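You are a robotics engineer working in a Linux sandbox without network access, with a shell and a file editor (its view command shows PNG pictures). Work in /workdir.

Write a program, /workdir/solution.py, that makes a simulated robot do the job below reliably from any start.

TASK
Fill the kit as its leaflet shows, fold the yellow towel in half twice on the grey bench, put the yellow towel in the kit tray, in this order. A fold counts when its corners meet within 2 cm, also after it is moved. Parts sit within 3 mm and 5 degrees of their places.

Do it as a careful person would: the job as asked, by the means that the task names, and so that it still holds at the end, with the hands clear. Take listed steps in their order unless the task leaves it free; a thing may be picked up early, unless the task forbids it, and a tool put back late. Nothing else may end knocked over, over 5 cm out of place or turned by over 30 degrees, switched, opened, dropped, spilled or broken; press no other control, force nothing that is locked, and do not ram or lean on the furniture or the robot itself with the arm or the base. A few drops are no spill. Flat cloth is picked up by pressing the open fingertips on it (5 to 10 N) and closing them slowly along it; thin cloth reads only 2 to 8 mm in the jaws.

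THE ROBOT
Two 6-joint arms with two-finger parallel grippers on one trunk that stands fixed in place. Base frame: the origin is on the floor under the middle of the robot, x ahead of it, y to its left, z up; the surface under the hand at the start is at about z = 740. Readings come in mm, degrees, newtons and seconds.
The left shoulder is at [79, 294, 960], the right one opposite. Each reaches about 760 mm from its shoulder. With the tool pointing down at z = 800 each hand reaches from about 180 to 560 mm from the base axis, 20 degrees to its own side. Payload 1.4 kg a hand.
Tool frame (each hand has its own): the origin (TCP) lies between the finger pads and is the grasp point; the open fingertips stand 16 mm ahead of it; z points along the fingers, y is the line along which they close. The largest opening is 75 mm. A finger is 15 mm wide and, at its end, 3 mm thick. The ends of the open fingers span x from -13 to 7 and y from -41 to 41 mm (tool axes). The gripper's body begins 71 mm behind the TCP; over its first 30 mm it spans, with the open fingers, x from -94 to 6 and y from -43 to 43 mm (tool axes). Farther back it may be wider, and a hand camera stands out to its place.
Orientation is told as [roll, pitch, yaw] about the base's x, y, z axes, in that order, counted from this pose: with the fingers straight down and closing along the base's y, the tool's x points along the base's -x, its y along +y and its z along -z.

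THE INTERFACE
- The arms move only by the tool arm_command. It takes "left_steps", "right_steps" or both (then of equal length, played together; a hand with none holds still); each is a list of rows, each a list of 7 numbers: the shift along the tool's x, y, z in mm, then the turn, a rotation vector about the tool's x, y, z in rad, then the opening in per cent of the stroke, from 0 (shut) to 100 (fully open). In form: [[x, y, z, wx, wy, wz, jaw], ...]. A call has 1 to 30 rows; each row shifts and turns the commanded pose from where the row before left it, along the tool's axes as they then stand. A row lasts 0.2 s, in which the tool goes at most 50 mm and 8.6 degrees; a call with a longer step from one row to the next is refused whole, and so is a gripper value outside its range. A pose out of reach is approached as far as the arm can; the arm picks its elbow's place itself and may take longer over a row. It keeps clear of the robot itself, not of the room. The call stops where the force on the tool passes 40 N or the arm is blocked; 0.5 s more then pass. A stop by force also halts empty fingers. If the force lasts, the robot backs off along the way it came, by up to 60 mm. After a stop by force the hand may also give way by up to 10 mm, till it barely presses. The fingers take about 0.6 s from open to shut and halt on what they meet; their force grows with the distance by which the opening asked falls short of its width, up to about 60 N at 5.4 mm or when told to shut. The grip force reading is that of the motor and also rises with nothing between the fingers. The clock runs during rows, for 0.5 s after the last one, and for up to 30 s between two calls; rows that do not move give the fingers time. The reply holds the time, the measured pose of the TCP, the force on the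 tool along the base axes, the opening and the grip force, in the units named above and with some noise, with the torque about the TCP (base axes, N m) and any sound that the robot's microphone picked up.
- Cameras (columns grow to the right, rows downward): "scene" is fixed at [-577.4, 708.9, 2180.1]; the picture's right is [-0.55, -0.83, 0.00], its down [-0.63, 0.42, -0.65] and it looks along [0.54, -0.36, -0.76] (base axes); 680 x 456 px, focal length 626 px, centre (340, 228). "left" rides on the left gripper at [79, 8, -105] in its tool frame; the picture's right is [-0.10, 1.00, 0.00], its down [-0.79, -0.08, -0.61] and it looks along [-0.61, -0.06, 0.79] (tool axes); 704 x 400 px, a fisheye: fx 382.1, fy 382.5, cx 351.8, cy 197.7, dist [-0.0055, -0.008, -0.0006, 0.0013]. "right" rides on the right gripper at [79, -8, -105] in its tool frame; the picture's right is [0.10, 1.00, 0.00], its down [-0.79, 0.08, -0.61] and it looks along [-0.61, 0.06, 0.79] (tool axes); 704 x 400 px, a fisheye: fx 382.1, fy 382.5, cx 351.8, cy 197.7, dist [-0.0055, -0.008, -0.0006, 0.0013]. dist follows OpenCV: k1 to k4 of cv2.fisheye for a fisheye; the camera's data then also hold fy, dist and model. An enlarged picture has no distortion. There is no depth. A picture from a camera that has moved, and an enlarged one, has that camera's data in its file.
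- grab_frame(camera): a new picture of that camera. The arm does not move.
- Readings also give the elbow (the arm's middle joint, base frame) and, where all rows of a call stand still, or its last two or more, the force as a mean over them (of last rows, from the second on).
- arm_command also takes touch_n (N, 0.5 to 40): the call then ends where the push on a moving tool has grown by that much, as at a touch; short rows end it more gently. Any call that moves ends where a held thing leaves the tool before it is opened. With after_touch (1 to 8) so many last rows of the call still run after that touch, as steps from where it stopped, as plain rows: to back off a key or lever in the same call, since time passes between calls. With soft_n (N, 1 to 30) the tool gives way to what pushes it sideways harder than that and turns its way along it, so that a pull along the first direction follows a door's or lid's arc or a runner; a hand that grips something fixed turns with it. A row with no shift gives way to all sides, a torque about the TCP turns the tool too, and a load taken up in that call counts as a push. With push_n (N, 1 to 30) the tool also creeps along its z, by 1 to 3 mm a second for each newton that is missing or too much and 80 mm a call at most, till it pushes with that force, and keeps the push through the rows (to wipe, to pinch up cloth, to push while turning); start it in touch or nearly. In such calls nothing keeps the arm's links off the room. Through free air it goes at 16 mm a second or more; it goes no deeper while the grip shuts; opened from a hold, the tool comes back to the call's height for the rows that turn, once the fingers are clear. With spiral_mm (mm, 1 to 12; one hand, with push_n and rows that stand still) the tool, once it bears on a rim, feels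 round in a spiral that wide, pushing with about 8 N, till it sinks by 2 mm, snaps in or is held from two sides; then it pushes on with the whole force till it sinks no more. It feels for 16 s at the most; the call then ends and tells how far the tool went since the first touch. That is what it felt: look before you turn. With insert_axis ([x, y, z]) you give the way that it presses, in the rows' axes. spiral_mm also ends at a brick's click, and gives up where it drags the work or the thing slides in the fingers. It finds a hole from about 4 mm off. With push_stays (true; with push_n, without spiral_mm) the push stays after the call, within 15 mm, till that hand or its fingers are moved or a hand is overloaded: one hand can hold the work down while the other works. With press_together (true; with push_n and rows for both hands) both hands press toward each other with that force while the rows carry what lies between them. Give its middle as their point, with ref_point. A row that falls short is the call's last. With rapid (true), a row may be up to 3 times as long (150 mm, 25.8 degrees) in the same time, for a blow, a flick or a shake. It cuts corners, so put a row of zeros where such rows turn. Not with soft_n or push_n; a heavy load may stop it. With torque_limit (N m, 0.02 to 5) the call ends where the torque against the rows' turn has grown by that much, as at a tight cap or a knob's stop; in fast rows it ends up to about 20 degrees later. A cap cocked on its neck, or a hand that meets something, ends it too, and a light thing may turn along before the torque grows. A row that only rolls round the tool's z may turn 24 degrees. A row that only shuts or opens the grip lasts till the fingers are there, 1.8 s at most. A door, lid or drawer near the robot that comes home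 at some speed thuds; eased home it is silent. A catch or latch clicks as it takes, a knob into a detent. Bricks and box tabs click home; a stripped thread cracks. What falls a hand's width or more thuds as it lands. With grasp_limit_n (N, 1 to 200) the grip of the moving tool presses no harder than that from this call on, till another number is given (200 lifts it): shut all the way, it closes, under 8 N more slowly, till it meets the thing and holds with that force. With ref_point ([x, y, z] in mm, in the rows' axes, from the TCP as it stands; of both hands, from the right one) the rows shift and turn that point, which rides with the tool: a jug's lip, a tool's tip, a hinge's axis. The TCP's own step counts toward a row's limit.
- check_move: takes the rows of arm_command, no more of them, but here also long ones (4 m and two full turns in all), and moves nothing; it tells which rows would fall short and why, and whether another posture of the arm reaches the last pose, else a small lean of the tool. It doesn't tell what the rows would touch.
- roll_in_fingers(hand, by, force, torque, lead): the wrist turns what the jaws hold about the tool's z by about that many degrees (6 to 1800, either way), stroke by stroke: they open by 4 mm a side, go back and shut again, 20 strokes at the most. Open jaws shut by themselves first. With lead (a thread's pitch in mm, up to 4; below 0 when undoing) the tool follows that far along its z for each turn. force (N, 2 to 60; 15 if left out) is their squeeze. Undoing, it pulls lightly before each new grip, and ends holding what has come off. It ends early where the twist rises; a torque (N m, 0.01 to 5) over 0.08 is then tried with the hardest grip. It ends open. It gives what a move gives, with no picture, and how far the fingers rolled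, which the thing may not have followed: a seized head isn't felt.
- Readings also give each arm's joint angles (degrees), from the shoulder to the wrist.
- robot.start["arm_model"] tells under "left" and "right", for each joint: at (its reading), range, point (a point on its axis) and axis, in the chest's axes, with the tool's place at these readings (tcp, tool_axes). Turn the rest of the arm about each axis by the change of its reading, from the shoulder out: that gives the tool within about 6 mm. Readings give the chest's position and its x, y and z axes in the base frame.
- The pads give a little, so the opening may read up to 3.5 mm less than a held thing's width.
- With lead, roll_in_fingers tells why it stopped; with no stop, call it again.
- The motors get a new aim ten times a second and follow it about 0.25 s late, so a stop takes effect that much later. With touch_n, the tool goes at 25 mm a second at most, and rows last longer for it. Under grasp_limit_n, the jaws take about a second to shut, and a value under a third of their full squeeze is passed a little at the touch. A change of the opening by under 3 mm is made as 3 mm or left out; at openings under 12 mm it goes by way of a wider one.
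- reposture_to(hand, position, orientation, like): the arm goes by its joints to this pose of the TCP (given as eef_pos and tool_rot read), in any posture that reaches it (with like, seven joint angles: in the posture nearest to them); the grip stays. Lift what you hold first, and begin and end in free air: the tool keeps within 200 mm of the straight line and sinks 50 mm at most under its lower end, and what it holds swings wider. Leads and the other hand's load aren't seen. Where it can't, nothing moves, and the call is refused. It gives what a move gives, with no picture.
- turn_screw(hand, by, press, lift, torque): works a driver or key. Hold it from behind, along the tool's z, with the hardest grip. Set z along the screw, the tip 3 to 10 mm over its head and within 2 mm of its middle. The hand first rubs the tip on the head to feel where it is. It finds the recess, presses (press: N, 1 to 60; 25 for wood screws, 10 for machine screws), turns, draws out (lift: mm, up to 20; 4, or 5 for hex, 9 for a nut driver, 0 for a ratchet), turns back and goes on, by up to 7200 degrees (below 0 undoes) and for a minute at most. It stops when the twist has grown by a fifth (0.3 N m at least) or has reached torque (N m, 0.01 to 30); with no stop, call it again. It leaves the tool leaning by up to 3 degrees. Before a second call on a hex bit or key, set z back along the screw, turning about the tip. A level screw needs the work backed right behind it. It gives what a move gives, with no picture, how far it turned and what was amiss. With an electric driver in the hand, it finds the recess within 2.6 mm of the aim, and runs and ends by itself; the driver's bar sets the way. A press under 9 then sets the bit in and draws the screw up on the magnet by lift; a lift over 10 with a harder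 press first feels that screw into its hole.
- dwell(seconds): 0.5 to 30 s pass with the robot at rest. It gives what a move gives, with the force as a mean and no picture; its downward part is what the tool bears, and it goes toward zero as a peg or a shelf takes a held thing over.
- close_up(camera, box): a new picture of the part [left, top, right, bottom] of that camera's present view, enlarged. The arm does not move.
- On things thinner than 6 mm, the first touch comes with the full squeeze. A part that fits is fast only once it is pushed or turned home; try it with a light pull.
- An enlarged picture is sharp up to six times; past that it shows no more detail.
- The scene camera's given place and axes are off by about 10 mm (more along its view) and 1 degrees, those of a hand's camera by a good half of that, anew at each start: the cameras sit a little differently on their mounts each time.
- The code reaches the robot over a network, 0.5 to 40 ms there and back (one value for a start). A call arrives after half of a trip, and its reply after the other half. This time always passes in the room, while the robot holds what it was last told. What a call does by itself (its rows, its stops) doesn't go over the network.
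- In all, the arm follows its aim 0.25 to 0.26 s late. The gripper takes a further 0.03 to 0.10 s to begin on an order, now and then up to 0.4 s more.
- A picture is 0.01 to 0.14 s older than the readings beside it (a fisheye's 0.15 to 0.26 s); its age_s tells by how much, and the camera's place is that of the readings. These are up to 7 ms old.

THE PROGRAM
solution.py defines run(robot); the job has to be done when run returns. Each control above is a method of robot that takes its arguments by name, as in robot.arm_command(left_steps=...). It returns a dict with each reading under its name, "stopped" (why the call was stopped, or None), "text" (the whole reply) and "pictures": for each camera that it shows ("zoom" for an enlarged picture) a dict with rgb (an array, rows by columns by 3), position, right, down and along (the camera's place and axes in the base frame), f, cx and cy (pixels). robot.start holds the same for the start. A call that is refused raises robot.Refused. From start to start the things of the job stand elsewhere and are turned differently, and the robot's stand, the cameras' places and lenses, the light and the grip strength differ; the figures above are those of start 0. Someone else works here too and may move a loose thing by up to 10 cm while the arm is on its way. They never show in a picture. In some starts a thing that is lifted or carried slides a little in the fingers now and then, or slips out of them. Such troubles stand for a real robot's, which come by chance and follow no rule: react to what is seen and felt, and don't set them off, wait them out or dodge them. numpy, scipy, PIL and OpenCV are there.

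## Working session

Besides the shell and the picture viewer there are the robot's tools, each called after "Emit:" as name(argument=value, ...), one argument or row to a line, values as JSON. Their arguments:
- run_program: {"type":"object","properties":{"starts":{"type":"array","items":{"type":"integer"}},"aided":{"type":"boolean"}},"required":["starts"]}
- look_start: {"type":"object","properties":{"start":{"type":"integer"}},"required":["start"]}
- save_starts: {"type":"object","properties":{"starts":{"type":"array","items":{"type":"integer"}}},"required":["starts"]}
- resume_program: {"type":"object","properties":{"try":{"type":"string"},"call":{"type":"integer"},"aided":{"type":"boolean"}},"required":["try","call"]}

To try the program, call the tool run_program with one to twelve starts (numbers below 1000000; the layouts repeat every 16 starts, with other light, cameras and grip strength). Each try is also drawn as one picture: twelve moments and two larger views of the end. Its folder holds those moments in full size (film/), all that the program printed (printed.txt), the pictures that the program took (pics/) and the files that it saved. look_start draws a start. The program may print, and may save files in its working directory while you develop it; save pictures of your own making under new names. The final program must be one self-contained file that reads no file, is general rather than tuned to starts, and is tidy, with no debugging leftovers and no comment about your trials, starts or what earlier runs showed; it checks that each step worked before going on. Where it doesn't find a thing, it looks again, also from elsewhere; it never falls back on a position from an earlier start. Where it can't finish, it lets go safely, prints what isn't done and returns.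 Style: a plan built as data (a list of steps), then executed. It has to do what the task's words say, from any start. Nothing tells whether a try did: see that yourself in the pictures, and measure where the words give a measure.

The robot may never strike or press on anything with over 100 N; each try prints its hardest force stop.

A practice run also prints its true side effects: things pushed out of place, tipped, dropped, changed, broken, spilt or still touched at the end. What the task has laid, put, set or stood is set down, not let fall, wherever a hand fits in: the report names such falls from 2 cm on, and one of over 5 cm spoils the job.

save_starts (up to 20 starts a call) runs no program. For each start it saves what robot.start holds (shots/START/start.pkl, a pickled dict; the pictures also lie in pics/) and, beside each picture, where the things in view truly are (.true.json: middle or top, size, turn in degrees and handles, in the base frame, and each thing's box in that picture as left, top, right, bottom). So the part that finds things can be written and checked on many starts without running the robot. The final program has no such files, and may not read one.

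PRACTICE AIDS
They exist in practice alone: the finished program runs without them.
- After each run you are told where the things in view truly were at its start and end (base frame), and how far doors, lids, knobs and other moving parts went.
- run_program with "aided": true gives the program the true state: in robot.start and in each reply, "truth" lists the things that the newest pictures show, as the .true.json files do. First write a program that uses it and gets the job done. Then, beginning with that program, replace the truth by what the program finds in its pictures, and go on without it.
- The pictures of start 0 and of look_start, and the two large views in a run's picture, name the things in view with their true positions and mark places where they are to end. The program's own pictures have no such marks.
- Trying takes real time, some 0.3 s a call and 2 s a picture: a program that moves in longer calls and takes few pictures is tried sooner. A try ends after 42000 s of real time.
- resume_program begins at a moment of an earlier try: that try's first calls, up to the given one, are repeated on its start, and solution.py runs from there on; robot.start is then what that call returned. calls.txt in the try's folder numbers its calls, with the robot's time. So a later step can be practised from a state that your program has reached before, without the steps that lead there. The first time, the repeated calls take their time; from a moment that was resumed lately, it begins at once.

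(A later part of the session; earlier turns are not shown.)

```bash
cd /workdir && cat src/g_towel.py
```

```text
# ---------------------------------------------------------------- seeing the towel

TOWEL_SIDES = (315.0, 335.0)
TOWEL_SIDE, TOWEL_DIAGONAL = np.mean(TOWEL_SIDES), np.hypot(*TOWEL_SIDES)
CELL = 2.0


@dataclass
class Corner:
    """A corner of an outline: its tip, where its two sides would meet, their angle and the heading that halves it."""

    tip: np.ndarray
    apex: np.ndarray
    angle: float
    inward: float

    @property
    def bluntness(self):
        return float((self.tip - self.apex) @ toward(self.inward))

    @property
    def doubt(self):
        """How unlike one of the towel's own corners it is."""
        return abs(self.angle - 88) / (15 if self.angle > 88 else 30) + max(self.bluntness - 6, 0) / 5


class Shape:
    """The towel's outline on the bench: points a cell apart, running anticlockwise, and its share of the open towel's area."""

    def __init__(self, mask, origin, trailing, convex, ignored):
        self.trailing = trailing
        contours = cv2.findContours(np.uint8(mask), cv2.RETR_EXTERNAL, cv2.CHAIN_APPROX_NONE)[0]
        contour = max(contours, key=cv2.contourArea)
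        contour = cv2.convexHull(contour, clockwise=True) if convex else contour
        points = origin + CELL * contour[:, 0, ::-1]
        run = np.cumsum(length(points - np.roll(points, 1, 0)))
        points = [np.interp(np.arange(0, run[-1], CELL), run, axis, period=run[-1]) for axis in points.T]
        self.points = ndimage.gaussian_filter1d(points, 1.2, mode="wrap").T
        self.free = ~ndimage.maximum_filter(ignored, 7)[tuple(np.int32((self.points - origin) / CELL).T)]
        self.share = cv2.contourArea(contour) * (CELL / TOWEL_SIDE) ** 2

    def depth(self, points):
        """How far inside the outline each point lies."""
        return np.array([cv2.pointPolygonTest(np.float32(self.points), point, True) for point in points.tolist()])

    def chords(self, inset):
        """Pairs of places along the trailing rim, those first that span the longest straight piece of it.

        Cloth that has hung and been trailed ends in its own hems on that side, never in a crease.
        """
        places = grid(self.points.min(0), self.points.max(0), 3).reshape(-1, 2)
        places, chords = places[self.depth(places) > inset], []
        for outward, slack in itertools.product(self.trailing + np.arange(-76, 77, 4), (8, 20, 40, 70) if len(places) else ()):
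            rim = places[places @ toward(outward) > (places @ toward(outward)).max() - slack]
            ends = rim[np.argmax(rim @ toward(outward + np.array([-65, 65])).T, 0)]
            span, depths = length(ends[1] - ends[0]), self.depth(np.linspace(*ends, 20)) - inset
            if span > 105:
                chords.append((min(span, 840 - 2 * span) - 2.5 * depths.max() + depths.min(), ends))
        return [ends for _, ends in sorted(chords, key=lambda chord: -chord[0])]

    def corners(self):
        def chord(first, last):
            return unit(np.roll(self.points, -last, 0) - np.roll(self.points, -first, 0))

        bend = wrapped(heading(chord(0, 14)) - heading(chord(-14, 0)))
        corners = []
        for k in np.flatnonzero((bend > 28) & (bend == ndimage.maximum_filter1d(bend, 31, mode="wrap"))):
            near, before, after = np.roll(self.points, 12 - k, 0)[:25], chord(-28, -12)[k], chord(12, 28)[k]
            angle = 180 - wrapped(heading(after) - heading(before))
            inward = heading(after) + angle / 2
            apex = near[0] + before * np.linalg.lstsq(np.c_[before, after], near[-1] - near[0], rcond=0.1)[0][0]
            corners.append(Corner(near[np.argmin(near @ toward(inward))], apex, angle, inward))
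        return corners

    def quadrangle(self):
        """The corners of the outline's rectangle, anticlockwise from the right end of the crease."""
        frame, size, _ = self.rectangle()
        apexes = apply(frame, raised(size / 2 * [[-1, -1], [1, -1], [1, 1], [-1, 1]]))[:, :2]
        return [Corner(self.points[np.argmin(self.points @ toward(inward))], apex, 90, inward)
                for apex, inward in zip(apexes, heading(frame[:3, 0]) + np.arange(45, 360, 90))]

    def rectangle(self):
        """The rectangle along the outline's sides: its frame, its size and how far the outline strays from it."""
        middle, size, yaw = cv2.minAreaRect(np.float32(self.points))

        def strays(values):
            x, y, _ = apply(inverse(pose(raised(values[:2]), yawed(values[2]))), raised(self.points[self.free])).T
            return outside((abs(x) if self.free.all() else x) - values[3] / 2, abs(y) - values[4] / 2)

        usual = self.trailing + wrapped(yaw - self.trailing, 90)
        size = size[::-1] if round((yaw - usual) / 90) % 2 else size
        best = least_squares(strays, [*middle, usual, *size], loss="cauchy", f_scale=2.0).x
        return pose(raised(best[:2]), yawed(best[2])), best[3:], abs(strays(best)).max()


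def local_mean(values, mask, spread):
    weights = cv2.GaussianBlur(np.float32(mask), (0, 0), spread / CELL)
    return cv2.GaussianBlur(np.float32(values * mask), (0, 0), spread / CELL) / (weights + 1e-9)


def towel_cells(work, view, cells, steepness):
    """Which cells of the bench this picture shows, and which of them the towel covers."""
    for order, frame in known_frames(work, None).items():
        view.hide(body_points(order.kind, frame, 3), 2)
    for arm in work.arms:
        for hull in gripper_hulls(arm.width) + [arm.outline(0)[-12:-4]]:
            if apply(inverse(view.frame) @ arm.tool, hull)[:, 2].min() > 40:
                view.hide(apply(arm.tool, hull), 6)
        for middle in arm.balls(arm.tool[None])[0, -7:]:
            if apply(inverse(view.frame), middle)[2] > 70:
                view.hide(middle + 55 * np.r_[view.frame[:3, :2].T, -view.frame[:3, :2].T], 6)
    pixels, picture = view.project(cells), balanced(work, view)
    colours = sample(picture, pixels)
    seen = (sample(view.clear, pixels) > 0.99) & (unit(view.eye - cells)[..., 2] > steepness)
    seen &= work.leaflet_room(cells) > 4
    view.hide(tray_box(work.tray), 3)
    on_bench = seen & (sample(view.clear, pixels) > 0.99)
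    saturation = length(chroma(colours)) * seen
    dyed = on_bench & (saturation > 0.55 * np.median(np.r_[saturation[on_bench & (saturation > 0.33)], 0.6]))
    dyed = cv2.morphologyEx(np.uint8(dyed), cv2.MORPH_OPEN, np.ones((3, 3))) > 0
    away = ndimage.distance_transform_edt(~dyed) * CELL
    red, green, blue = np.moveaxis(colours, -1, 0)
    white = np.zeros_like(dyed)
    for channel, brightest in zip((green, blue), picture.max((0, 1))[1:]):
        bench = local_mean(channel, on_bench & (away > 12), 20)
        white |= on_bench & (away < 22) & (channel > np.clip((bench + brightest) / 2, 1.06 * bench, 1.22 * bench))
    # The tray's wood is yellowish too, but pale where it is lit.
    yellowness = np.maximum(green - blue, red - green) * seen
    in_tray = ~on_bench & (yellowness > 0.62 * np.median(np.r_[yellowness[yellowness > 0.5], [0.8] * 500]))
    return seen, dyed | white | in_tray


def see_towel(work, level=2.0, convex=False, beyond=None):
    """Look at the towel from above, first where it is expected, till all its outline is seen.

    With the frame `beyond` the right hand stays where it is, and only the cloth ahead of that frame counts.
    """
    cells = raised(grid(*BENCH + [[4], [-4]], CELL), level)
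    ignored = np.zeros(cells.shape[:2], bool) if beyond is None else apply(inverse(beyond), cells)[..., 0] < 0
    unknown = (work.leaflet_room(cells) > 12) & (parts_room(work, cells, None) > 40) & ~ignored
    mask, votes = np.zeros(cells.shape[:2], bool), np.zeros(cells.shape[:2])
    wanted = work.towel_area
    for _ in range(10):
        wanted = wanted[work.random.permutation(len(wanted))[:80]]
        arm = work.left
        if beyond is None:
            arm = min(work.arms, key=lambda arm: length(wanted.mean(0) + [0, 200, 0] - arm.shoulder))
            work.park(work.other(arm))
        if not work.face(arm, wanted, border=14, within=650, steepness=0.72).any() and mask.any():
            break
        work.tag = 'towel'
        seen, cloth = towel_cells(work, work.look(arm), cells, 0.55)
        votes, unknown = votes + 2 * cloth - seen, unknown & ~seen
        mask = ndimage.binary_fill_holes(ndimage.binary_closing(votes > 0, iterations=2)) & ~ignored
        labels, _ = ndimage.label(ndimage.binary_opening(mask, iterations=2))
        sizes = np.bincount(labels.ravel(), minlength=2)[1:] * CELL ** 2
        mask = (labels == np.argmax(sizes) + 1) & (sizes.max() > 2500)
        away = ndimage.distance_transform_edt(~mask) * CELL * mask.any()
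        if (unknown & ~mask & (away < 7)).sum() < 10:
            break
        wanted = cells[unknown & (away < 70)]
    if not mask.any():
        raise Failure("the towel is nowhere to be seen")
    work.towel = Shape(mask, cells[0, 0, :2], work.towel_trailing, convex, ignored)
    work.towel_area = cells[(away > 10) & (away < 20)]
    VIEWS[-1].update(shape=work.towel.points)
    show(work)
```

```bash
cd /workdir && cat src/h_cloth.py
```

```text
# ---------------------------------------------------------------- handling cloth

PINCH_FORCE, PINCH_SPAN, PINCH_INSET = 7.0, 58.0, 36.0
# Turns of a hand about the axes of a hanger, those that disturb the cloth least coming first.
NUDGE_COST = np.array([1, 0.3, 1.3])
NUDGES = np.array(sorted(itertools.product(range(-72, 73, 8), repeat=3), key=lambda angles: length(NUDGE_COST * angles)))
IMPOSSIBLE = 1000


def tip_pose(place, axes):
    """The hand's pose with the lowest edge of its fingertips at this place."""
    drop = np.minimum(axes[..., 2, 0] * 7, axes[..., 2, 0] * -13)
    return pose(place - FINGERTIP * axes[..., 2] - drop[..., None] * UP, axes)


def hand_room(work, arm, tools, opening=20.0):
    """How freely the hand can take each pose; negative where it cannot."""
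    room = np.minimum(arm.slack(tools) - 2, arm.body_room(tools) - 8)
    shape = hand_points(arm, opening)
    points, margin = apply_each(tools[room > 0], shape), np.where(shape[:, 2] > -20, -10, 8)
    rooms = [points[..., 2] - margin, work.leaflet_room(points) - 10, work.tray_room(points) - margin / 2,
             parts_room(work, points, None) - 4]
    room[room > 0] = np.minimum(room[room > 0], np.min(rooms, (0, 2), initial=10))
    return room


def cheapest(choices):
    """Given each hand's poses with their costs: the best set in which the arms keep apart, and its cost."""
    picks = {arm: np.argsort(costs)[:90] for arm, (_, costs) in choices.items()}
    tools, costs = ([choices[arm][column][pick] for arm, pick in picks.items()] for column in (0, 1))
    total = costs[0]
    if len(choices) == 2:
        total = np.add.outer(*costs) + crowding(arms_apart(*zip(choices, tools)) / 3 - 7)
    best = np.unravel_index(np.argmin(total), total.shape)
    return {arm: poses[k] for arm, poses, k in zip(choices, tools, best)}, total[best]


def crowding(room):
    """The cost of having so little room."""
    return 5 * np.maximum(5 - room, 0) + IMPOSSIBLE * (room <= 0)


def eased(work, tools, bar=np.eye(4)):
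    """The poses nearest to these that the hands can take with their fingertips in the same places."""
    for count, enough in ((1, 15), (300, IMPOSSIBLE), (len(NUDGES), np.inf)):
        turns = bar[:3, :3] @ turn(np.radians(NUDGES[:count])) @ bar[:3, :3].T
        choices = {}
        for arm, tool in tools.items():
            poses = pose(apply(tool, FINGERTIP * UP), turns @ tool[:3, :3]) @ pose(-FINGERTIP * UP)
            choices[arm] = poses, length(NUDGES[:count] * NUDGE_COST) + crowding(hand_room(work, arm, poses))
        best, cost = cheapest(choices)
        if cost < enough:
            break
    return best


def glide(work, stations, step, rest=0, bar=np.eye(4)):
    """Take the fingertips through these sets of poses, the hands turning only as far as they must."""
    path = [{arm: arm.aim for arm in stations[0]}]
    for station in stations:
        tools = eased(work, station, bar)
        if max(gap(path[-1][arm], tools[arm])[1] for arm in tools) > 12:
            path.append(eased(work, {arm: blend(path[-1][arm], tools[arm], 0.5) for arm in tools}, bar))
        path.append(tools)
    work.move({arm: [tools[arm] for tools in path[1:]] for arm in path[0]}, step, rest)
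    if max(gap(arm.tool, tool)[0] for arm, tool in path[-1].items()) > 35:
        raise Failure("the hands did not get where they were sent")


def pinches(work, arm, place, axes, yaws, tilt=0.0):
    """Poses with their costs for a pinch along one of the headings `axes`, the middle one for choice.

    The hand faces roughly one of the `yaws`; `tilt` lowers the finger at the back.
    """
    axis, yaw, lean = (values.ravel() for values in np.meshgrid(axes, yaws, np.arange(-30, 55, 3)))
    tilts = turn(np.radians(tilt) * raised(toward(axis - 90)))
    tools = tip_pose(place, tilts @ hand_axes(axis + 90 * np.sign(wrapped(yaw - axis)), lean))
    room = np.minimum(hand_room(work, arm, tools, 55), arm.slack(shifted(tools, 40 * UP)))
    return tools, abs(lean) + 1.7 * abs(axis - np.mean(axes)) + 12 * abs(arm.angles_for(tools)[:, 5]) + crowding(room)


def plan_pinch(work, places, axes, yaws, play=0, hands=None):
    """The best hands and poses for pinches at one or two places on the bench, or None."""
    places, slews = raised(places), np.arange(-play, play + 1, 10)
    places[:, 2] = TRAY_FLOOR * (work.tray_room(places + UP) < 0)
    teams = [arms for arms in itertools.permutations(hands or work.arms, len(places))
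             if (places[0] - places[-1]) @ (arms[0].shoulder - arms[-1].shoulder) >= 0]
    plans = [cheapest({arm: pinches(work, arm, place, axis + slews, yaw)
                       for arm, place, axis, yaw in zip(arms, places, axes, yaws)}) for arms in teams]
    tools, cost = min(plans, key=lambda plan: plan[1])
    return tools if cost < IMPOSSIBLE else None


def holds(arm):
    return arm.squeeze > 1.2 and arm.width > 1.5


def hover(work, tools, openings):
    """Bring the open hands over these poses, each from its own side."""
    for arm in work.arms:
        if arm not in tools:
            work.park(arm)
    above = eased(work, {arm: work.outward(arm, shifted(tools[arm], 85 * UP), 120 * (len(tools) - 1)) for arm in tools})
    for arm, opening in zip(tools, np.broadcast_to(openings, len(tools))):
        arm.jaw = opening
    for arm in sorted(above, key=work.is_parked):
        work.reach(arm, above[arm], 120)
    work.move({arm: [shifted(tool, 55 * UP)] for arm, tool in tools.items()}, step=20, rest=1)


def pinch(work, tools, openings=PINCH_SPAN, anchor=None):
    """Press the open fingertips on the cloth and gather it into a ridge; a hand that misses tries again, opened wider."""
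    hover(work, tools, openings)
    for _ in range(3):
        work.move({arm: [shifted(tool, 12 * UP)] for arm, tool in tools.items()}, step=20, rest=1)
        work.move({arm: [shifted(tool, UP)] for arm, tool in tools.items()}, step=6)
        work.bear_down(tools, PINCH_FORCE)
        if anchor is not None:
            ways = {arm: unit(raised(arm.tool[:3, 1]) * (arm.tool[:3, 1] @ (anchor - arm.tool[:3, 3]))) for arm in tools}
            work.move({arm: [arm.preloaded(arm.tool, PINCH_FORCE * (0.3 * way - UP))] for arm, way in ways.items()}, step=6)
        clamp(work, tools, anchor)
        tools = {arm: tool for arm, tool in tools.items() if not holds(arm)}
        if not tools:
            return
        full(work, *tools)
        work.move({arm: [shifted(tool, 25 * UP)] for arm, tool in tools.items()}, step=12)
        work.set_jaws({arm: STROKE for arm in tools})
    raise Failure("the fingers did not catch the cloth")


def work_jaws(work, arms, opening, anchor=None):
    """Take the jaws slowly to this opening; the finger nearer to the point `anchor` stays in its place."""
    count, paths, openings = int(max(abs(arm.jaw - opening) for arm in arms) / 4.4) + 1, {}, {}
    for arm in arms:
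        way = arm.aim[:3, 1] * [1, 1, abs(arm.aim[2, 1]) > 0.4]
        way *= 0 if anchor is None else np.sign(way @ (anchor - arm.aim[:3, 3]))
        openings[arm] = [*np.linspace(arm.jaw, opening, count)[1:], opening, opening]
        paths[arm] = [shifted(arm.aim, (arm.jaw - jaw) / 2 * way) for jaw in openings[arm]]
    work.follow(paths, openings, grasp_limit_n=9)


def clamp(work, arms, anchor=None):
    """Shut the jaws gently on the cloth, and harder where it resists."""
    work_jaws(work, arms, 0, anchor)
    log('pinch', *[(a.hand[0], a.width) for a in arms])
    wads = {arm: 0 for arm in arms if arm.width > 7}
    if wads:
        work.set_jaws(wads, grasp_limit_n=35)
        log('wad', *[a.width for a in wads])


class Hanger:
    """The hands that hold the cloth, moved as one rigid bar.

    The bar's frame lies midway between the fingertips, with y along the bar; the cloth trails along x.
    """

    def __init__(self, work, arms, trailing):
        tips = [apply(arm.tool, FINGERTIP * UP) for arm in arms]
        if len(tips) == 2:
            trailing += wrapped(heading(tips[0] - tips[1]) + 90 - trailing, 180)
        self.work = work
        self.frame = pose(raised(np.mean(tips, 0)), yawed(trailing))
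        self.hands = {arm: inverse(at_height(self.frame, tip[2])) @ arm.tool for arm, tip in zip(arms, tips)}
        self.sides = {arm: np.sign(round(apply(hand, FINGERTIP * UP)[1])) for arm, hand in self.hands.items()}

    @property
    def place(self):
        return self.frame[:2, 3]

    @property
    def loaded(self):
        return all(map(holds, self.hands))

    def go(self, frames, step=25.0, rest=0):
        """Carry the bar through these frames."""
        spans = [(*ends, int(max(np.divide(gap(*ends), (170, 35)))) + 1) for ends in zip([self.frame, *frames], frames)]
        frames = [blend(first, second, (k + 1) / count) for first, second, count in spans for k in range(count)]
        glide(self.work, [{arm: frame @ hand for arm, hand in self.hands.items()} for frame in frames], step, rest, frames[-1])
        self.frame = frames[-1]

    def widen(self, distance):
        self.hands = {arm: shifted(hand, [0, self.sides[arm] * distance / 2, 0]) for arm, hand in self.hands.items()}

    def tighten(self):
        """Draw the hands apart till the cloth holds them back; returns how far apart they are then."""
        for _ in range(10):
            self.widen(24)
            self.go([self.frame], 6, 1)
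            asked, span = (length(np.subtract(*(apply(tool, FINGERTIP * UP) for tool in tools)))
                           for tools in (self.hands.values(), [arm.tool for arm in self.hands]))
            if asked - span > 11 or not self.loaded:
                break
        log('taut', asked, span)
        self.widen(span - asked - 3)
        return span

    def trail(self, end, stations, step):
        """Trail the cloth onto the bench toward the frame `end`; a station is a distance from it, a height and a tilt."""
        frames = [end @ twist([x, 0, z, 0, -tilt, 0]) for x, z, tilt in stations]
        self.go(frames[:1], 22, 4)
        say(self.work, 'hung')
        self.go(frames[1:], step, 1)
        say(self.work, 'laid')
        self.work.expect_towel(end, [-50, -180], [stations[0][1] + 20, 180])

    def withdraw(self):
        """Rise from the cloth and feel that none of it has stayed between the fingers."""
        self.widen(90)
        self.go([at_height(levelled(self.frame), 110)])
        self.work.set_jaws({arm: 0 for arm in self.hands}, grasp_limit_n=200)
        say(self.work, 'free')
        if any(map(holds, self.hands)):
            raise Failure("the cloth clings to the fingers")

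    def lay_out(self, end, hang, run):
        """Lay out cloth that hangs that far down over the distance `run`, and smooth out the pinched ridges.

        The hands come down toward the cloth, so that a drooping corner is not tucked under; that leaves a pleat.
        """
        beyond = end @ pose([40, 0, 0])
        tools = {arm: beyond @ hand for arm, hand in self.hands.items()}
        tools, cost = cheapest({arm: pinches(self.work, arm, raised(apply(tool, FINGERTIP * UP)),
                                             heading(tool[:3, 1]) + np.arange(-60, 61, 10), heading(tool[:3, 1]) - 90)
                                for arm, tool in tools.items()})
        log('release', round(cost), told(tools))
        self.hands = {arm: inverse(beyond) @ tool for arm, tool in tools.items()}
        stations = [(run, hang + 30), (run - 30, hang - 10), (0.8 * hang, 0.75 * hang), (0.48 * hang, 0.45 * hang), (20, 55)]
        self.trail(end, [(min(x, run), z, 0) for x, z in stations], 25)
        self.widen(-16)
        self.go([end @ pose([30, 0, 36]), end @ pose([60, 0, 3])], 7)
        self.work.bear_down(self.hands, 4)
        work_jaws(self.work, self.hands, STROKE, apply(end, [hang, 0, 0]))
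        say(self.work, 'open')
        self.go([end @ pose(45 * UP)], 12)
        self.withdraw()

    def double(self, end, hang, run, clearance, tilt):
        """Lift cloth by its middle till its halves hang together, and draw it down flat over the distance `run`.

        The ends brush the bench for a long way first, so that no corner is tucked under.
        """
        self.go([at_height(self.frame, z) for z in (60, hang + clearance + 12)], 15)
        stations = [(run, hang + clearance, 0), (run - 20, hang - 3, 0), (run - 75, hang - 27, 0.2), (20, 18, 1), (0, 9, 1)]
        self.trail(end, np.array(stations) * [1, 1, tilt], 15)


def smooth(work, tips, slack, middle):
    """Draw two opposite corners of the open towel apart by `slack`, and brush their tips outward and flat.

    The corner that lies nearer to the point `middle` goes farther.
    """
    ways = unit(tips - tips[::-1])
    axis = heading(ways[0])
    tools = plan_pinch(work, tips - 34 * ways, [axis] * 2, [(axis - 90, axis + 90)] * 2, 60)
    if tools is None:
        raise Failure("the towel's corners cannot be reached")
    log('smooth', told(tools), round(slack))
    draws = np.clip(slack / 2 + ways @ (middle - tips.mean(0)), 0, slack)

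    def station(distances, z):
        shifts = raised(np.c_[distances] * ways, z)
        return eased(work, {arm: shifted(tool, shift) for (arm, tool), shift in zip(tools.items(), shifts)})

    def pressing(distances):
        return {arm: arm.preloaded(tool, -5 * UP) for arm, tool in station(distances, 0).items()}

    hover(work, tools, 0)
    for stations in ([station(0, 15), station(0, 2), pressing(0), pressing(0), pressing(draws)],
                     [station(draws + x, z) for x, z in ((0, 6), (30, 5), (28, 1))] + [pressing(draws + 28)]):
        work.move({arm: [poses[arm] for poses in stations] for arm in tools}, step=8, rest=1)
        say(work, 'stroked')
    glide(work, [station(draws + 28, z) for z in (20, 90)], 20)


def pat(work, corner, sweep=False):
    """Press a corner of the cloth flat; with `sweep`, first brush it outward in case it has turned over."""
    way = toward(corner.inward)
    tools = plan_pinch(work, [corner.apex + 18 * way], [corner.inward], [corner.inward + np.array([-90, 90])], 80)
    if tools:
        stations = [(48, 40), (48, 7), (26, 9), (8, 14), (-2, 8), (-4, 3)] if sweep else [(0, 25), (0, 4)]
        hover(work, tools, 0)
        work.move({arm: [shifted(tool, raised(x * way, z)) for x, z in stations] for arm, tool in tools.items()}, 7, 1)
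        work.bear_down(tools, 4)
        work.move({arm: [shifted(tool, 60 * UP)] for arm, tool in tools.items()}, step=12)
```

```bash
cd /workdir && cat src/i_fold.py src/j_plan.py; cat dev/dbg.py; cat go.sh
```

```text
# ---------------------------------------------------------------- folding the towel

def ahead(work, x, y, yaw=0.0):
    """The frame on the bench that faces as the robot does, so far ahead and to the left of the point between its shoulders."""
    return pose(raised((work.left.shoulder + work.right.shoulder) / 2), yawed(work.facing)) @ pose([x, y, 0], yawed(yaw))


def free_stretch(work):
    """From how far ahead to how far ahead the hands can lay cloth on the bench."""
    edge, leaflet = apply(inverse(ahead(work, 0, 0)), [raised(BENCH[0]), work.leaflet[0][:3, 3]])[:, 0]
    return max(edge + 50, 255), min(leaflet, 550)


def open_ground(work):
    """How far ahead the middle of the open towel has to lie, to be clear of the bench's edge."""
    return max(apply(inverse(ahead(work, 0, 0)), raised(BENCH[0]))[0] + 178, 360)


def slide_tray(work, goal):
    """Take the tray by its side wall and slide it to this pose."""
    arm, wall = work.right, np.array([-15, TRAY_WALL / 2 - TRAY_HALF[1], 11])
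    work.park(work.left)
    for _ in range(4):
        refind_tray(work, arm)
        distance, angle = gap(work.tray, goal)
        if distance < 12 and angle < 5:
            return
        leans = np.arange(-20, 45, 4)
        grips = tip_pose(wall, hand_axes(0, leans))
        room = np.min([hand_room(work, arm, tray @ grips, 30) for tray in (work.tray, goal)], 0)
        grip = grips[np.argmax(np.minimum(room, 1) - 0.01 * abs(leans))]
        arm.jaw = 30
        work.swing(arm, shifted(work.tray @ grip, 35 * UP))
        work.move({arm: [work.tray @ grip]}, step=10)
        work.set_jaws({arm: 0}, grasp_limit_n=40)
        if arm.width > TRAY_WALL / 3:
            work.move({arm: [goal @ grip]}, step=12, rest=1)
            work.settle({arm: goal @ grip}, 4)
            work.bear_down([arm], 0)
            work.tray = levelled(arm.tool @ inverse(grip))
        work.set_jaws({arm: 30})
        work.move({arm: [shifted(arm.tool, 50 * UP)]}, step=15)
    raise Failure("the tray would not slide")


def make_room(work):
    """Slide the tray to the right, out of the way of the towel."""
    y = np.clip(ahead(work, 380, -400)[1, 3], BENCH[0, 1] + TRAY_HALF[1] + 10, 0)
    slide_tray(work, pose([0, y, 0]))


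def trail_out(work):
    """Lift the towel by the corner that stands out most, or failing that anywhere, and trail it out across the bench.

    What only the right hand can reach is just brought over to the left one.
    """
    shape = work.towel
    middle = shape.points.mean(0)
    corners = sorted(shape.corners(), key=lambda corner: corner.doubt - length(corner.tip - middle) / 20 + work.random.uniform())
    spots = [(corner.tip, corner.inward) for corner in corners] + [(tip, heading(middle - tip)) for tip in shape.points[::30]]
    for arm, (tip, inward) in itertools.product(work.arms, spots):
        side = np.sign(wrapped(inward - work.facing))
        tools = plan_pinch(work, [tip + 46 * toward(inward)], [inward], [inward - 90 * side], 40, [arm])
        if tools:
            break
    else:
        raise Failure("the towel cannot be reached")
    log('trail', told(tools), tip, round(inward))
    pinch(work, tools)
    hanger, hang = Hanger(work, tools, inward), 1.28 * TOWEL_SIDE
    end = ahead(work, 370, -110, 90) if side > 0 else ahead(work, 430, 400, -105)
    hanger.go([at_height(blend(hanger.frame, end @ pose([hang, 0, 0]), 0.4), 180)])
    hanger.lay_out(end, hang, hang + 50)


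def hang_out(work, tools, inward):
    """Lift the towel by two spots of its rim, stretch it and lay it down again, toward the robot or away from it."""
    pinch(work, tools)
    hanger, hang = Hanger(work, tools, inward), TOWEL_SIDE - 50
    middle = ahead(work, open_ground(work), 50, 180 * (abs(wrapped(inward - work.facing)) > 90))
    hanger.go([at_height(blend(hanger.frame, middle, share), share * (hang + 70)) for share in (0.35, 1)])
    middle = work.outward(work.left, middle, max(hanger.tighten() / 2 - 150, 0))
    hanger.lay_out(middle @ pose([-105, 0, 0]), hang, hang + 50)


def rim_grips(work):
    """Pinches for both hands on the towel's trailing rim, with the heading from them into the cloth; or None."""
    for ends in work.towel.chords(PINCH_INSET)[:40]:
        inward = heading(ends[1] - ends[0]) + 90
        yaw = work.facing + wrapped(inward - work.facing, 180)
        tools = plan_pinch(work, ends, [inward - 35, inward + 35], [yaw, yaw], 30)
        if tools:
            log('pair', ends.round().ravel(), round(length(ends[1] - ends[0])), round(inward), told(tools))
            return tools, inward
    return None


def lies_open(work):
    """Whether all four corners of the towel lie out, whatever pleats are left where it was held."""
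    tips = np.array([corner.tip for corner in work.towel.quadrangle()])
    return work.towel.share > 0.72 and min(length(tips[1] - tips[2]) - 12, length(tips[0] - tips[3])) > TOWEL_SIDE - 42


def spread_towel(work):
    """Lift the towel and lay it out again till it lies open."""
    see_towel(work)
    for _ in range(7):
        grips = work.towel.share > 0.32 and rim_grips(work)
        if grips:
            hang_out(work, *grips)
        else:
            trail_out(work)
        see_towel(work)
        if lies_open(work):
            return
        mark(work)
    raise Failure("the towel does not lie open yet")


def smooth_towel(work):
    """Draw the open towel flat along its diagonals, till its outline is the full rectangle."""
    for count in range(6):
        tips = np.array([corner.tip for corner in work.towel.quadrangle()])
        slacks = TOWEL_DIAGONAL - length(tips[:2] - tips[2:])
        log('slacks', slacks)
        if slacks.max() < 12 and work.towel.rectangle()[2] < 11:
            closeups(work)
            return
        if count < 5:
            smooth(work, tips[np.argmax(slacks)::2], max(*slacks, 0), ahead(work, open_ground(work), 50)[:2, 3])
            see_towel(work)
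    raise Failure("the towel does not lie flat")


def fold_once(work):
    """Lift the towel by its middle line with both hands and lay it down doubled, the crease toward the robot."""
    frame, size, _ = work.towel.rectangle()
    width, depth = TOWEL_SIDES if size[1] < TOWEL_SIDE - 2 else TOWEL_SIDES[::-1]
    places, axis = apply(frame, [[(size[0] - depth) / 2, side * (width / 2 - 45), 0] for side in (-1, 1)]), heading(frame[:3, 0])
    tools = plan_pinch(work, places, [axis] * 2, [(axis - 90, axis + 90)] * 2)
    if tools is None:
        raise Failure("the open towel cannot be reached")
    pinch(work, tools, 50)
    log('F1', told(tools), tips(work, frame), rel(frame))
    work.towel_size = np.array([depth / 2, width])
    hanger = Hanger(work, work.arms, work.facing)
    hanger.widen(4)
    hanger.double(ahead(work, open_ground(work) / 2 + 115, 30, -20), depth / 2 - 20, 225, 12, 40)
    end = ahead(work, 0.75 * open_ground(work) + 85, -6, -57) @ pose([-depth / 4, 0, 0])
    hanger.go([end @ twist([0, 0, 9, 0, -40, 0])], 10, 1)
    say(work, 'turned')
    work.set_jaws({arm: 18 for arm in work.arms})
    hanger.go([end @ twist([-35, 0, 35, 0, -40, 0])], 12)
    hanger.withdraw()


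def fold_again(work):
    """Lift the doubled towel by its middle line and lay it down doubled again, the crease toward the tray.

    A pinch on top would catch only the upper layer of the open edge. So the left hand first lifts the crease,
    which raises a ridge through both layers, and the right hand takes that ridge without pressing on it.
    """
    (left, right), (frame, (width, depth), _) = work.arms, work.towel.rectangle()
    crease, yaw = frame @ pose([-width / 2, 0, 0]), heading(frame[:3, 0])
    tools, cost = cheapest({left: pinches(work, left, apply(crease, [16, 5, 0]), yaw + 90, yaw),
                            right: pinches(work, right, apply(crease, [width - 24, 5, 17]), yaw + 90, yaw)})
    log('F2', round(cost), told(tools))
    if cost >= IMPOSSIBLE:
        raise Failure("the doubled towel cannot be reached")
    pinch(work, {left: tools[left]}, 44)
    work.move({left: [shifted(tools[left], 76 * UP)]}, step=8)
    log('tent', tips(work, frame)[0], rel(frame))
    right.jaw = 46
    high, *low = ({right: shifted(tools[right], z * UP + x * crease[:3, 0])} for x, z in ((70, 85), (20, 50), (0, 0)))
    work.reach(right, eased(work, high)[right], 120)
    glide(work, low, 12, 1)
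    full(work, right)
    clamp(work, [right])
    log('ridge', right.width, tips(work, frame), rel(frame))
    full(work, right)
    if not all(map(holds, work.arms)):
        raise Failure("the fingers did not catch the cloth")
    work.towel_size = np.array([depth / 2, width])
    hanger = Hanger(work, work.arms, yaw + 90)
    hanger.widen(3)
    hanger.double(ahead(work, open_ground(work) / 2 + 110, -85, 42), depth / 2 - 32, 225, 10, 48)


def way_in(work, distance, z):
    """Where the right hand holds the folded towel at this distance from its place in the bay.

    The towel is held off its middle and lags in turning, so the hand comes in slantwise and turned beyond square.
    """
    return work.tray @ pose(BAY_MIDDLE + [54 - distance / 3, distance - 52, z], yawed(106))


def turn_stack(work):
    """Turn the folded towel toward the tray and let go of it; the right hand stays open round its crease."""
    (left, right), hanger = work.arms, Hanger(work, [work.right], work.towel_trailing)
    work.set_jaws({left: 18})
    out = shifted(left.aim, hanger.frame[:3, :3] @ [-24, 12, 24])
    away = tip_pose(apply(hanger.frame, [20, 190, 100]), hand_axes(work.towel_trailing - 90, 24))
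    glide(work, [{left: tool, right: right.aim} for tool in (out, away)], 12, 0, hanger.frame)
    work.set_jaws({left: 0})
    work.park(left)
    say(work, 'alone')
    end = way_in(work, 228, 8)
    hanger.go([at_height(blend(hanger.frame, end, share), z) for share, z in ((0, 45), (0.5, 45))] + [end], 10, 1)
    work_jaws(work, [right], 20, right.tool[:3, 3] - 100 * UP)
    work.expect_towel(end @ pose(np.zeros(3), yawed(-20)), [20, -55], [165, 160])
    say(work, 'turned')
    full(work, right)


def check_fold(work):
    """See that the towel's outline is the rectangle that the first fold should have left."""
    see_towel(work, 3.0)
    _, size, stray = work.towel.rectangle()
    closeups(work)
    if abs(size - work.towel_size).max() > 14 or stray > 12:
        raise Failure("the towel's corners do not meet")


def check_stack(work):
    """See that the twice folded towel has straight and square edges where it lies free of the right hand."""
    hand = pose(raised(apply(work.right.tool, FINGERTIP * UP)), yawed(work.towel_trailing))
    see_towel(work, 5.0, beyond=hand @ pose([45, 0, 0]))
    _, size, stray = work.towel.rectangle()
    closeups(work)
    if abs(size - work.towel_size)[1] > 14 or stray > 12:
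        raise Failure("the towel's corners do not meet")


def stow_towel(work):
    """Take the folded towel by its crease and draw it over the tray's wall into the bay."""
    arm = work.right
    work.park(work.left)
    clamp(work, [arm], arm.tool[:3, 3] - 100 * UP)
    if not holds(arm):
        raise Failure("the fingers did not catch the folded towel")
    hanger = Hanger(work, [arm], heading(way_in(work, 0, 0)[:3, 0]))
    hanger.go([way_in(work, *station) for station in ((240, 50), (205, 86), (135, 86), (65, 58), (0, 24))], 12, 1)
    work_jaws(work, hanger.hands, 20, hanger.frame[:3, 3] - 100 * UP)
    hanger.go([hanger.frame @ pose([-x, 0, z]) for x, z in ((40, 20), (65, 58))], 8)
    say(work, 'out')
    work.expect_towel(work.tray @ pose(BAY_MIDDLE, yawed(90)), [-130, -120], [130, 120])


def pat_towel(work):
    """Press the four stacked corners flat."""
    see_towel(work, TRAY_FLOOR + 5, convex=True)
    pat(work, work.towel.quadrangle()[1])


def check_tray(work):
    """See that the towel lies inside the tray's bay, still folded."""
    see_towel(work, TRAY_FLOOR + 5, convex=True)
    _, size, stray = work.towel.rectangle()
    closeups(work)
    if abs(apply(inverse(work.tray), raised(work.towel.points)) - BAY_MIDDLE).max() > TRAY_HALF[1]:
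        raise Failure("the towel is not inside the bay")
    if abs(size - work.towel_size).max() > 18 or stray > 18:
        raise Failure("the towel has come unfolded")


def fetch_tray(work):
    """Slide the tray back to where it was found."""
    if gap(work.tray, np.eye(4))[0] > 12:
        slide_tray(work, np.eye(4))


# ---------------------------------------------------------------- the plan

def let_go(work):
    """Lower whatever the hands hold, release it and rise clear."""
    for arm in work.arms:
        arm.forget_command()
    laden = [arm for arm in work.arms if holds(arm)]
    if laden:
        overhang = BENCH[0, 0] + 150 - min(arm.tool[0, 3] for arm in laden)
        if work.towel is not None and overhang > 0:
            work.move({arm: [shifted(arm.tool, [overhang, 0, 0])] for arm in laden}, step=20)
        lowered = {arm: [at_height(arm.tool, min(arm.tool[2, 3], GRIP_HEIGHT - PAD_AHEAD))] for arm in laden}
        work.move(lowered, step=10, touch_n=12)
        work.set_jaws({arm: arm.width + JAW_SPARE if work.towel is None else 60 for arm in laden})
    low = [arm for arm in work.arms if arm.tool[2, 3] < 80]
    if low:
        work.move({arm: [drawn_back(arm.tool), at_height(work.outward(arm, drawn_back(arm.tool), 60 * (len(low) - 1)), 110)]
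                   for arm in low}, step=12)


def clear_hands(work):
    for arm in work.arms:
        work.park(arm)


@dataclass(frozen=True)
class Step:
    """One step of the plan. When it fails, the work is taken up again `back` steps before it."""

    task: str
    action: Callable
    arguments: tuple = ()
    back: int = 0
    tries: int = 2


JOB = [
    Step("find the kit tray", find_tray),
    Step("calibrate the left arm", calibrate_arm, ("left",)),
    Step("calibrate the right arm", calibrate_arm, ("right",)),
    Step("find the leaflet", find_leaflet),
    Step("read the leaflet", read_leaflet, back=1),
    Step("find the kit's parts", find_parts),
    Step("put the ink jars in their pockets", fill_pockets, ("jar",), back=1, tries=3),
    Step("put the stamps in their pockets", fill_pockets, ("stamp",), back=2, tries=3),
    Step("check the kit", check_kit, back=3, tries=3),
    Step("slide the tray aside", make_room),
    Step("spread the towel", spread_towel, tries=8),
    Step("smooth the towel", smooth_towel, back=1, tries=12),
    Step("fold the towel once", fold_once, back=2, tries=5),
    Step("check the first fold", check_fold, back=3, tries=6),
    Step("fold the towel again", fold_again, back=1, tries=5),
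    Step("turn the folded towel toward the tray", turn_stack, back=5, tries=5),
    Step("check the second fold", check_stack, back=6, tries=6),
    Step("put the towel in the tray", stow_towel, back=7, tries=6),
    Step("pat the towel's corners flat", pat_towel),
    Step("check the towel in the tray", check_tray, back=9, tries=4),
]
TIDYING = [
    Step("slide the tray back", fetch_tray),
    Step("take the hands clear", clear_hands),
]


def execute(work, plan):
    """Work through the plan; returns the steps that are left undone."""
    position, failures = 0, Counter()
    while position < len(plan):
        step = plan[position]
        try:
            step.action(work, *step.arguments)
            position += 1
        except (Failure, work.robot.Refused) as trouble:
            print(f"Trouble in the step '{step.task}': {trouble}.")
            let_go(work)
            failures[step] += 1
            if failures[step] == step.tries:
                break
            position -= step.back
    return plan[position:]


def run(robot):
    work = Workplace(robot)
    undone = execute(work, JOB) + execute(work, TIDYING)
    print("Not done: " + "; ".join(step.task for step in undone) if undone else "The job is done.")

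import pickle, time
np.set_printoptions(precision=1,suppress=True,linewidth=200)
_T0=time.time()
def log(*a):
    import re
    t=' '.join(map(str,a));t=re.sub(r'np\.\w+|array|, dtype=\w+|[()]','',t);t=re.sub(r'(\.\d\d)\d+',r'\1',t);t=re.sub(r' +',' ',t).replace('[ ','[').replace(' ]',']')
    with open('out.txt','a') as f:print(f'{getattr(Rig,"n",0)}:',t,file=f)
_call=Rig.call;Rig.n=0;SETTLE=[];Rig.truth={};VIEWS=[]
def _dcall(self,control,**k):
    r=_call(self,control,**k);Rig.n+=1;self.last=r
    for t in r.get('truth') or []:
        if 'centre' in t:Rig.truth[t['name']]=t
    if r.get('stopped') and 'touch' not in str(r['stopped']):log('STOP',r['stopped'])
    if 'out of reach' in r.get('text',''):log('REACH',[l[:11]+l[56:190] for l in r['text'].split('\n') if 'out of reach' in l],*([[np.degrees(a.angles_for(a.aim)).round() for a in self.arms],arms_apart(*[(a,a.aim[None]) for a in self.arms])] if 'other arm' in r['text'] else []))
    return r
Rig.call=_dcall
_look=Rig.look
def _dlook(self,arm,at=None):
    v=_look(self,arm,at);d=dict(v.__dict__);d['clear']=(v.clear>0);VIEWS.append(dict(view=d,n=Rig.n,hand=arm.hand,tool=arm.tool,width=arm.width,truth=dict(Rig.truth),T0=getattr(Rig,'T0',None),tag=getattr(self,'tag','')));return v
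Rig.look=_dlook
def save_state(w,f='state.pkl'):
    pickle.dump(dict(arms=[(a.rough_stand,a.errors) for a in w.arms],truth=Rig.truth,extra={k:v for k,v in w.__dict__.items() if k in('tray','leaflet','bench')}),open(f,'wb'))
def save_views():
    for v in VIEWS:
        d=v['view'];d['rgb']=cv2.imencode('.jpg',d['rgb'],[cv2.IMWRITE_JPEG_QUALITY,97,cv2.IMWRITE_JPEG_SAMPLING_FACTOR,cv2.IMWRITE_JPEG_SAMPLING_FACTOR_444])[1];d['clear']=cv2.imencode('.png',np.uint8(d['clear']))[1]
    pickle.dump(VIEWS,open('views.pkl','wb'))
def load_state(w,S):
    for a,(r,e) in zip(w.arms,S['arms']):a.rough_stand=r;a.set_errors(e);a.calibrated=True
    w.__dict__.update(S['extra']);Rig.truth.update(S['truth'])
def TT():
    t=Rig.truth['kit tray'];return inverse(pose([*t['centre'][:2],740],yawed(t['yaw']+90)))
import traceback
def guarded(f):
    def run(robot):
        try:f(robot)
        except Failure as e:log('FAILURE',e)
        except Exception:open('out.txt','a').write(traceback.format_exc()[-900:])
        finally:save_views();log('real time',round(time.time()-_T0))
    return run

import os,hashlib
def startup(robot):
    w=Workplace(robot);key=hashlib.md5(robot.start['pictures']['scene']['rgb'][::40,::40].tobytes()[:0]+repr((robot.start['pictures']['scene']['position'],robot.start['left_eef_pos'])).encode()).hexdigest()[:8];f=f'/workdir/dev/cal/{key}.pkl'
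    if os.path.exists(f):
        load_state(w,pickle.load(open(f,'rb')));w.set_jaws({a:0 for a in w.arms});w.park(w.left)
    else:
        find_tray(w)
        for h in HANDS:calibrate_arm(w,h)
        save_state(w,f)
    return w
def C():return apply(Rig.T0,Rig.truth['yellow towel']['own_corners']).round().astype(int) if 'yellow towel' in Rig.truth else np.zeros(0)
def CC():
    c=C()
    if not len(c):return ''
    if np.ptp(c[:,:2],axis=0).max()<60:
        c=c[np.argsort(c[:,2],kind='stable')];return f'{c[0].tolist()} {(c[1:]-c[0]).tolist()} SPREAD {length(c[:,None]-c).max():.0f}'.replace(', ',',')
    return str(c.tolist()).replace(', ',',')
SNAP={}
def snap(w,a,r=50):
    w.tag='end';w.look(a,apply(a.tool,np.array(list(itertools.product((-r*.8,r*.8),(-r,r),(16,))))+[15,0,0]))
def peek(w,p=None,r=200):
    S=View(pickle.load(open(SCENE,'rb'))['pictures']['scene'])
    p=np.mean([apply(a.tool,[0,0,16]) for a in w.arms if not w.is_parked(a)],0) if p is None else p
    c=S.project(apply(inverse(w.right.stand),p));h=r*626/1800
    pic=w.call('close_up',camera='scene',box=[int(c[0]-1.4*h),int(c[1]-h),int(c[0]+1.4*h),int(c[1]+h)])['pictures']['zoom']
    v=View(pic);d=dict(v.__dict__);d['clear']=v.clear>0;VIEWS.append(dict(view=d,n=Rig.n,hand='scene',truth=dict(Rig.truth),T0=Rig.T0,tag='snap'))
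SCENE='/workdir/shots/0/start.pkl'
def full(w,*arms):
    for a in arms:w.tag='snap';w.look(a)
def say(w,t,extra=None):
    log(t,*[f'{a.width}/{a.squeeze}N z{apply(a.tool,[0,0,16])[2]:.0f}' for a in w.arms],CC() if extra is None else [e.round() for e in extra.values()])
    if t in SNAP.get(Rig.k,''):peek(w)
def show(w):
    s=w.towel;f,size,stray=s.rectangle()
    log('shape',round(s.share,2),f[:2,3].round(),round(heading(f[:3,0])),size.round(),round(stray),[round(c.bluntness) for c in s.quadrangle()] if stray<30 else '',CC())
def mark(w):checkpoint(w,Rig.k,'mark')
def _key(r):return '/workdir/dev/cp/%.1f_%.0f_%.0f.pkl'%(r['clock'],*[np.round(sum(r[h+'_eef_pos'])/5) for h in HANDS])
def checkpoint(w,k,name):
    r=w.call('dwell',seconds=.5);rb=w.robot;w.robot=None
    import io,sys
    S=dict(w=_plain(w),n=Rig.n,k=k,truth=Rig.truth,T0=getattr(Rig,'T0',None),pos=r['left_eef_pos']+r['right_eef_pos']);pickle.dump(S,open(_key(r),'wb'));pickle.dump(S,open(f'cp{Rig.n}.pkl','wb'));w.robot=rb;log('CP next',k,name,'t',r['clock'],round(time.time()-_T0))
def _plain(w):
    d=dict(w.__dict__);d.pop('last',0);d.pop('left');d.pop('right');d['arms']=[{**a.__dict__,'lens':{**a.lens.__dict__,'rgb':None,'clear':np.uint8(a.lens.clear)}} for a in w.arms]
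    d['orders']=[o.__dict__ for o in w.orders];d['parts']={w.orders.index(o):p.__dict__ for o,p in w.parts.items()};d['filled']=[w.orders.index(o) for o in w.filled];d['towel']=w.towel and w.towel.__dict__;return d
def _mk(c,d):o=c.__new__(c);o.__dict__.update(d);return o
def _work(d):
    w=_mk(Workplace,d);w.left,w.right=w.arms=[_mk(Arm,{**a,'lens':_mk(View,a['lens'])}) for a in d['arms']];w.orders=[_mk(Part,o) for o in d['orders']]
    w.parts={w.orders[i]:_mk(Part,p) for i,p in d['parts'].items()};w.filled={w.orders[i] for i in d['filled']};w.towel=d['towel'] and _mk(Shape,d['towel']);return w
def restore(robot):
    import glob
    r=robot.start
    if r['clock']==0:
        Rig.truth.update({t['name']:t for t in r.get('truth') or [] if 'centre' in t})
        w=startup(robot)
        if Rig.truth:Rig.T0=TT()
        return w,0
    L=[pickle.load(open(f,'rb')) for f in glob.glob('/workdir/dev/cp/*.pkl') if abs(float(f.split('/')[-1].split('_')[0])-r['clock'])<.35]
    S=min(L,key=lambda S:length(np.subtract(S['pos'],r['left_eef_pos']+r['right_eef_pos'])));w=_work(S['w']);w.robot=robot;[a.note(r) for a in w.arms];Rig.n=S['n'];Rig.truth.update(S['truth']);Rig.T0=S['T0'];return w,S['k']
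def steps(robot,first=None,last=99,fails=99,snaps={}):
    SNAP.update(snaps)
    w,k=restore(robot);k=max(k,3) if first is None else first;L=JOB+TIDYING;F=Counter()
    w.__dict__.setdefault('towel_area',raised(grid([-170,170],[150,550],30)).reshape(-1,3));w.__dict__.setdefault('towel_trailing',0);w.towel and w.towel.__dict__.setdefault('trailing',0);w.__dict__.setdefault('towel_size',np.array([320,335]))
    while k<min(len(L),last):
        s=L[k];Rig.k=k
        try:s.action(w,*s.arguments);k+=1
        except (Failure,robot.Refused) as e:
            log('FAIL',s.task,e);let_go(w);F[s]+=1;k-=s.back
            if F[s]==s.tries or sum(F.values())>=fails:last=0
        checkpoint(w,k,s.action.__name__)
    return w

def rel(f):return str(apply(inverse(f),apply(Rig.T0,Rig.truth['yellow towel']['own_corners'])).round().astype(int).tolist()).replace(', ',',') if 'yellow towel' in Rig.truth else ''
def told(T):return T and [(a.hand[0],round(heading(t[:3,1])-90),round(-np.degrees(np.arcsin(t[2,0])))) for a,t in T.items()]
def tips(w,f):return [apply(inverse(f)@a.tool,16*UP).round() for a in w.arms]
def closeups(w):
    f,size,_=w.towel.rectangle();w.tag='close';a=min(w.arms,key=w.is_parked)
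    w.look(a,raised(np.r_[w.towel.points-25,w.towel.points+25,w.towel.points+[25,-25],w.towel.points-[25,-25]]));VIEWS[-1].update(outline=w.towel.points,k=Rig.k);w.tag=''
    if Rig.k in(16,19):
        q=w.towel.quadrangle()[1];p=raised(q.apex+18*toward(q.inward)+45*np.array([[1,1],[1,-1],[-1,1],[-1,-1]]),5)
        w.face(a,p,within=330,normal=unit(np.r_[-toward(q.inward-30),.9]),steepness=.5);w.tag='slant';w.look(a,p);w.tag='';VIEWS[-1].update(outline=w.towel.points,k=Rig.k)
#!/bin/bash
cd /workdir; printf '@guarded\ndef run(robot):steps(robot,%s)\n' "$1" > dev/m4.py; ./mk.sh dev/m4.py
```

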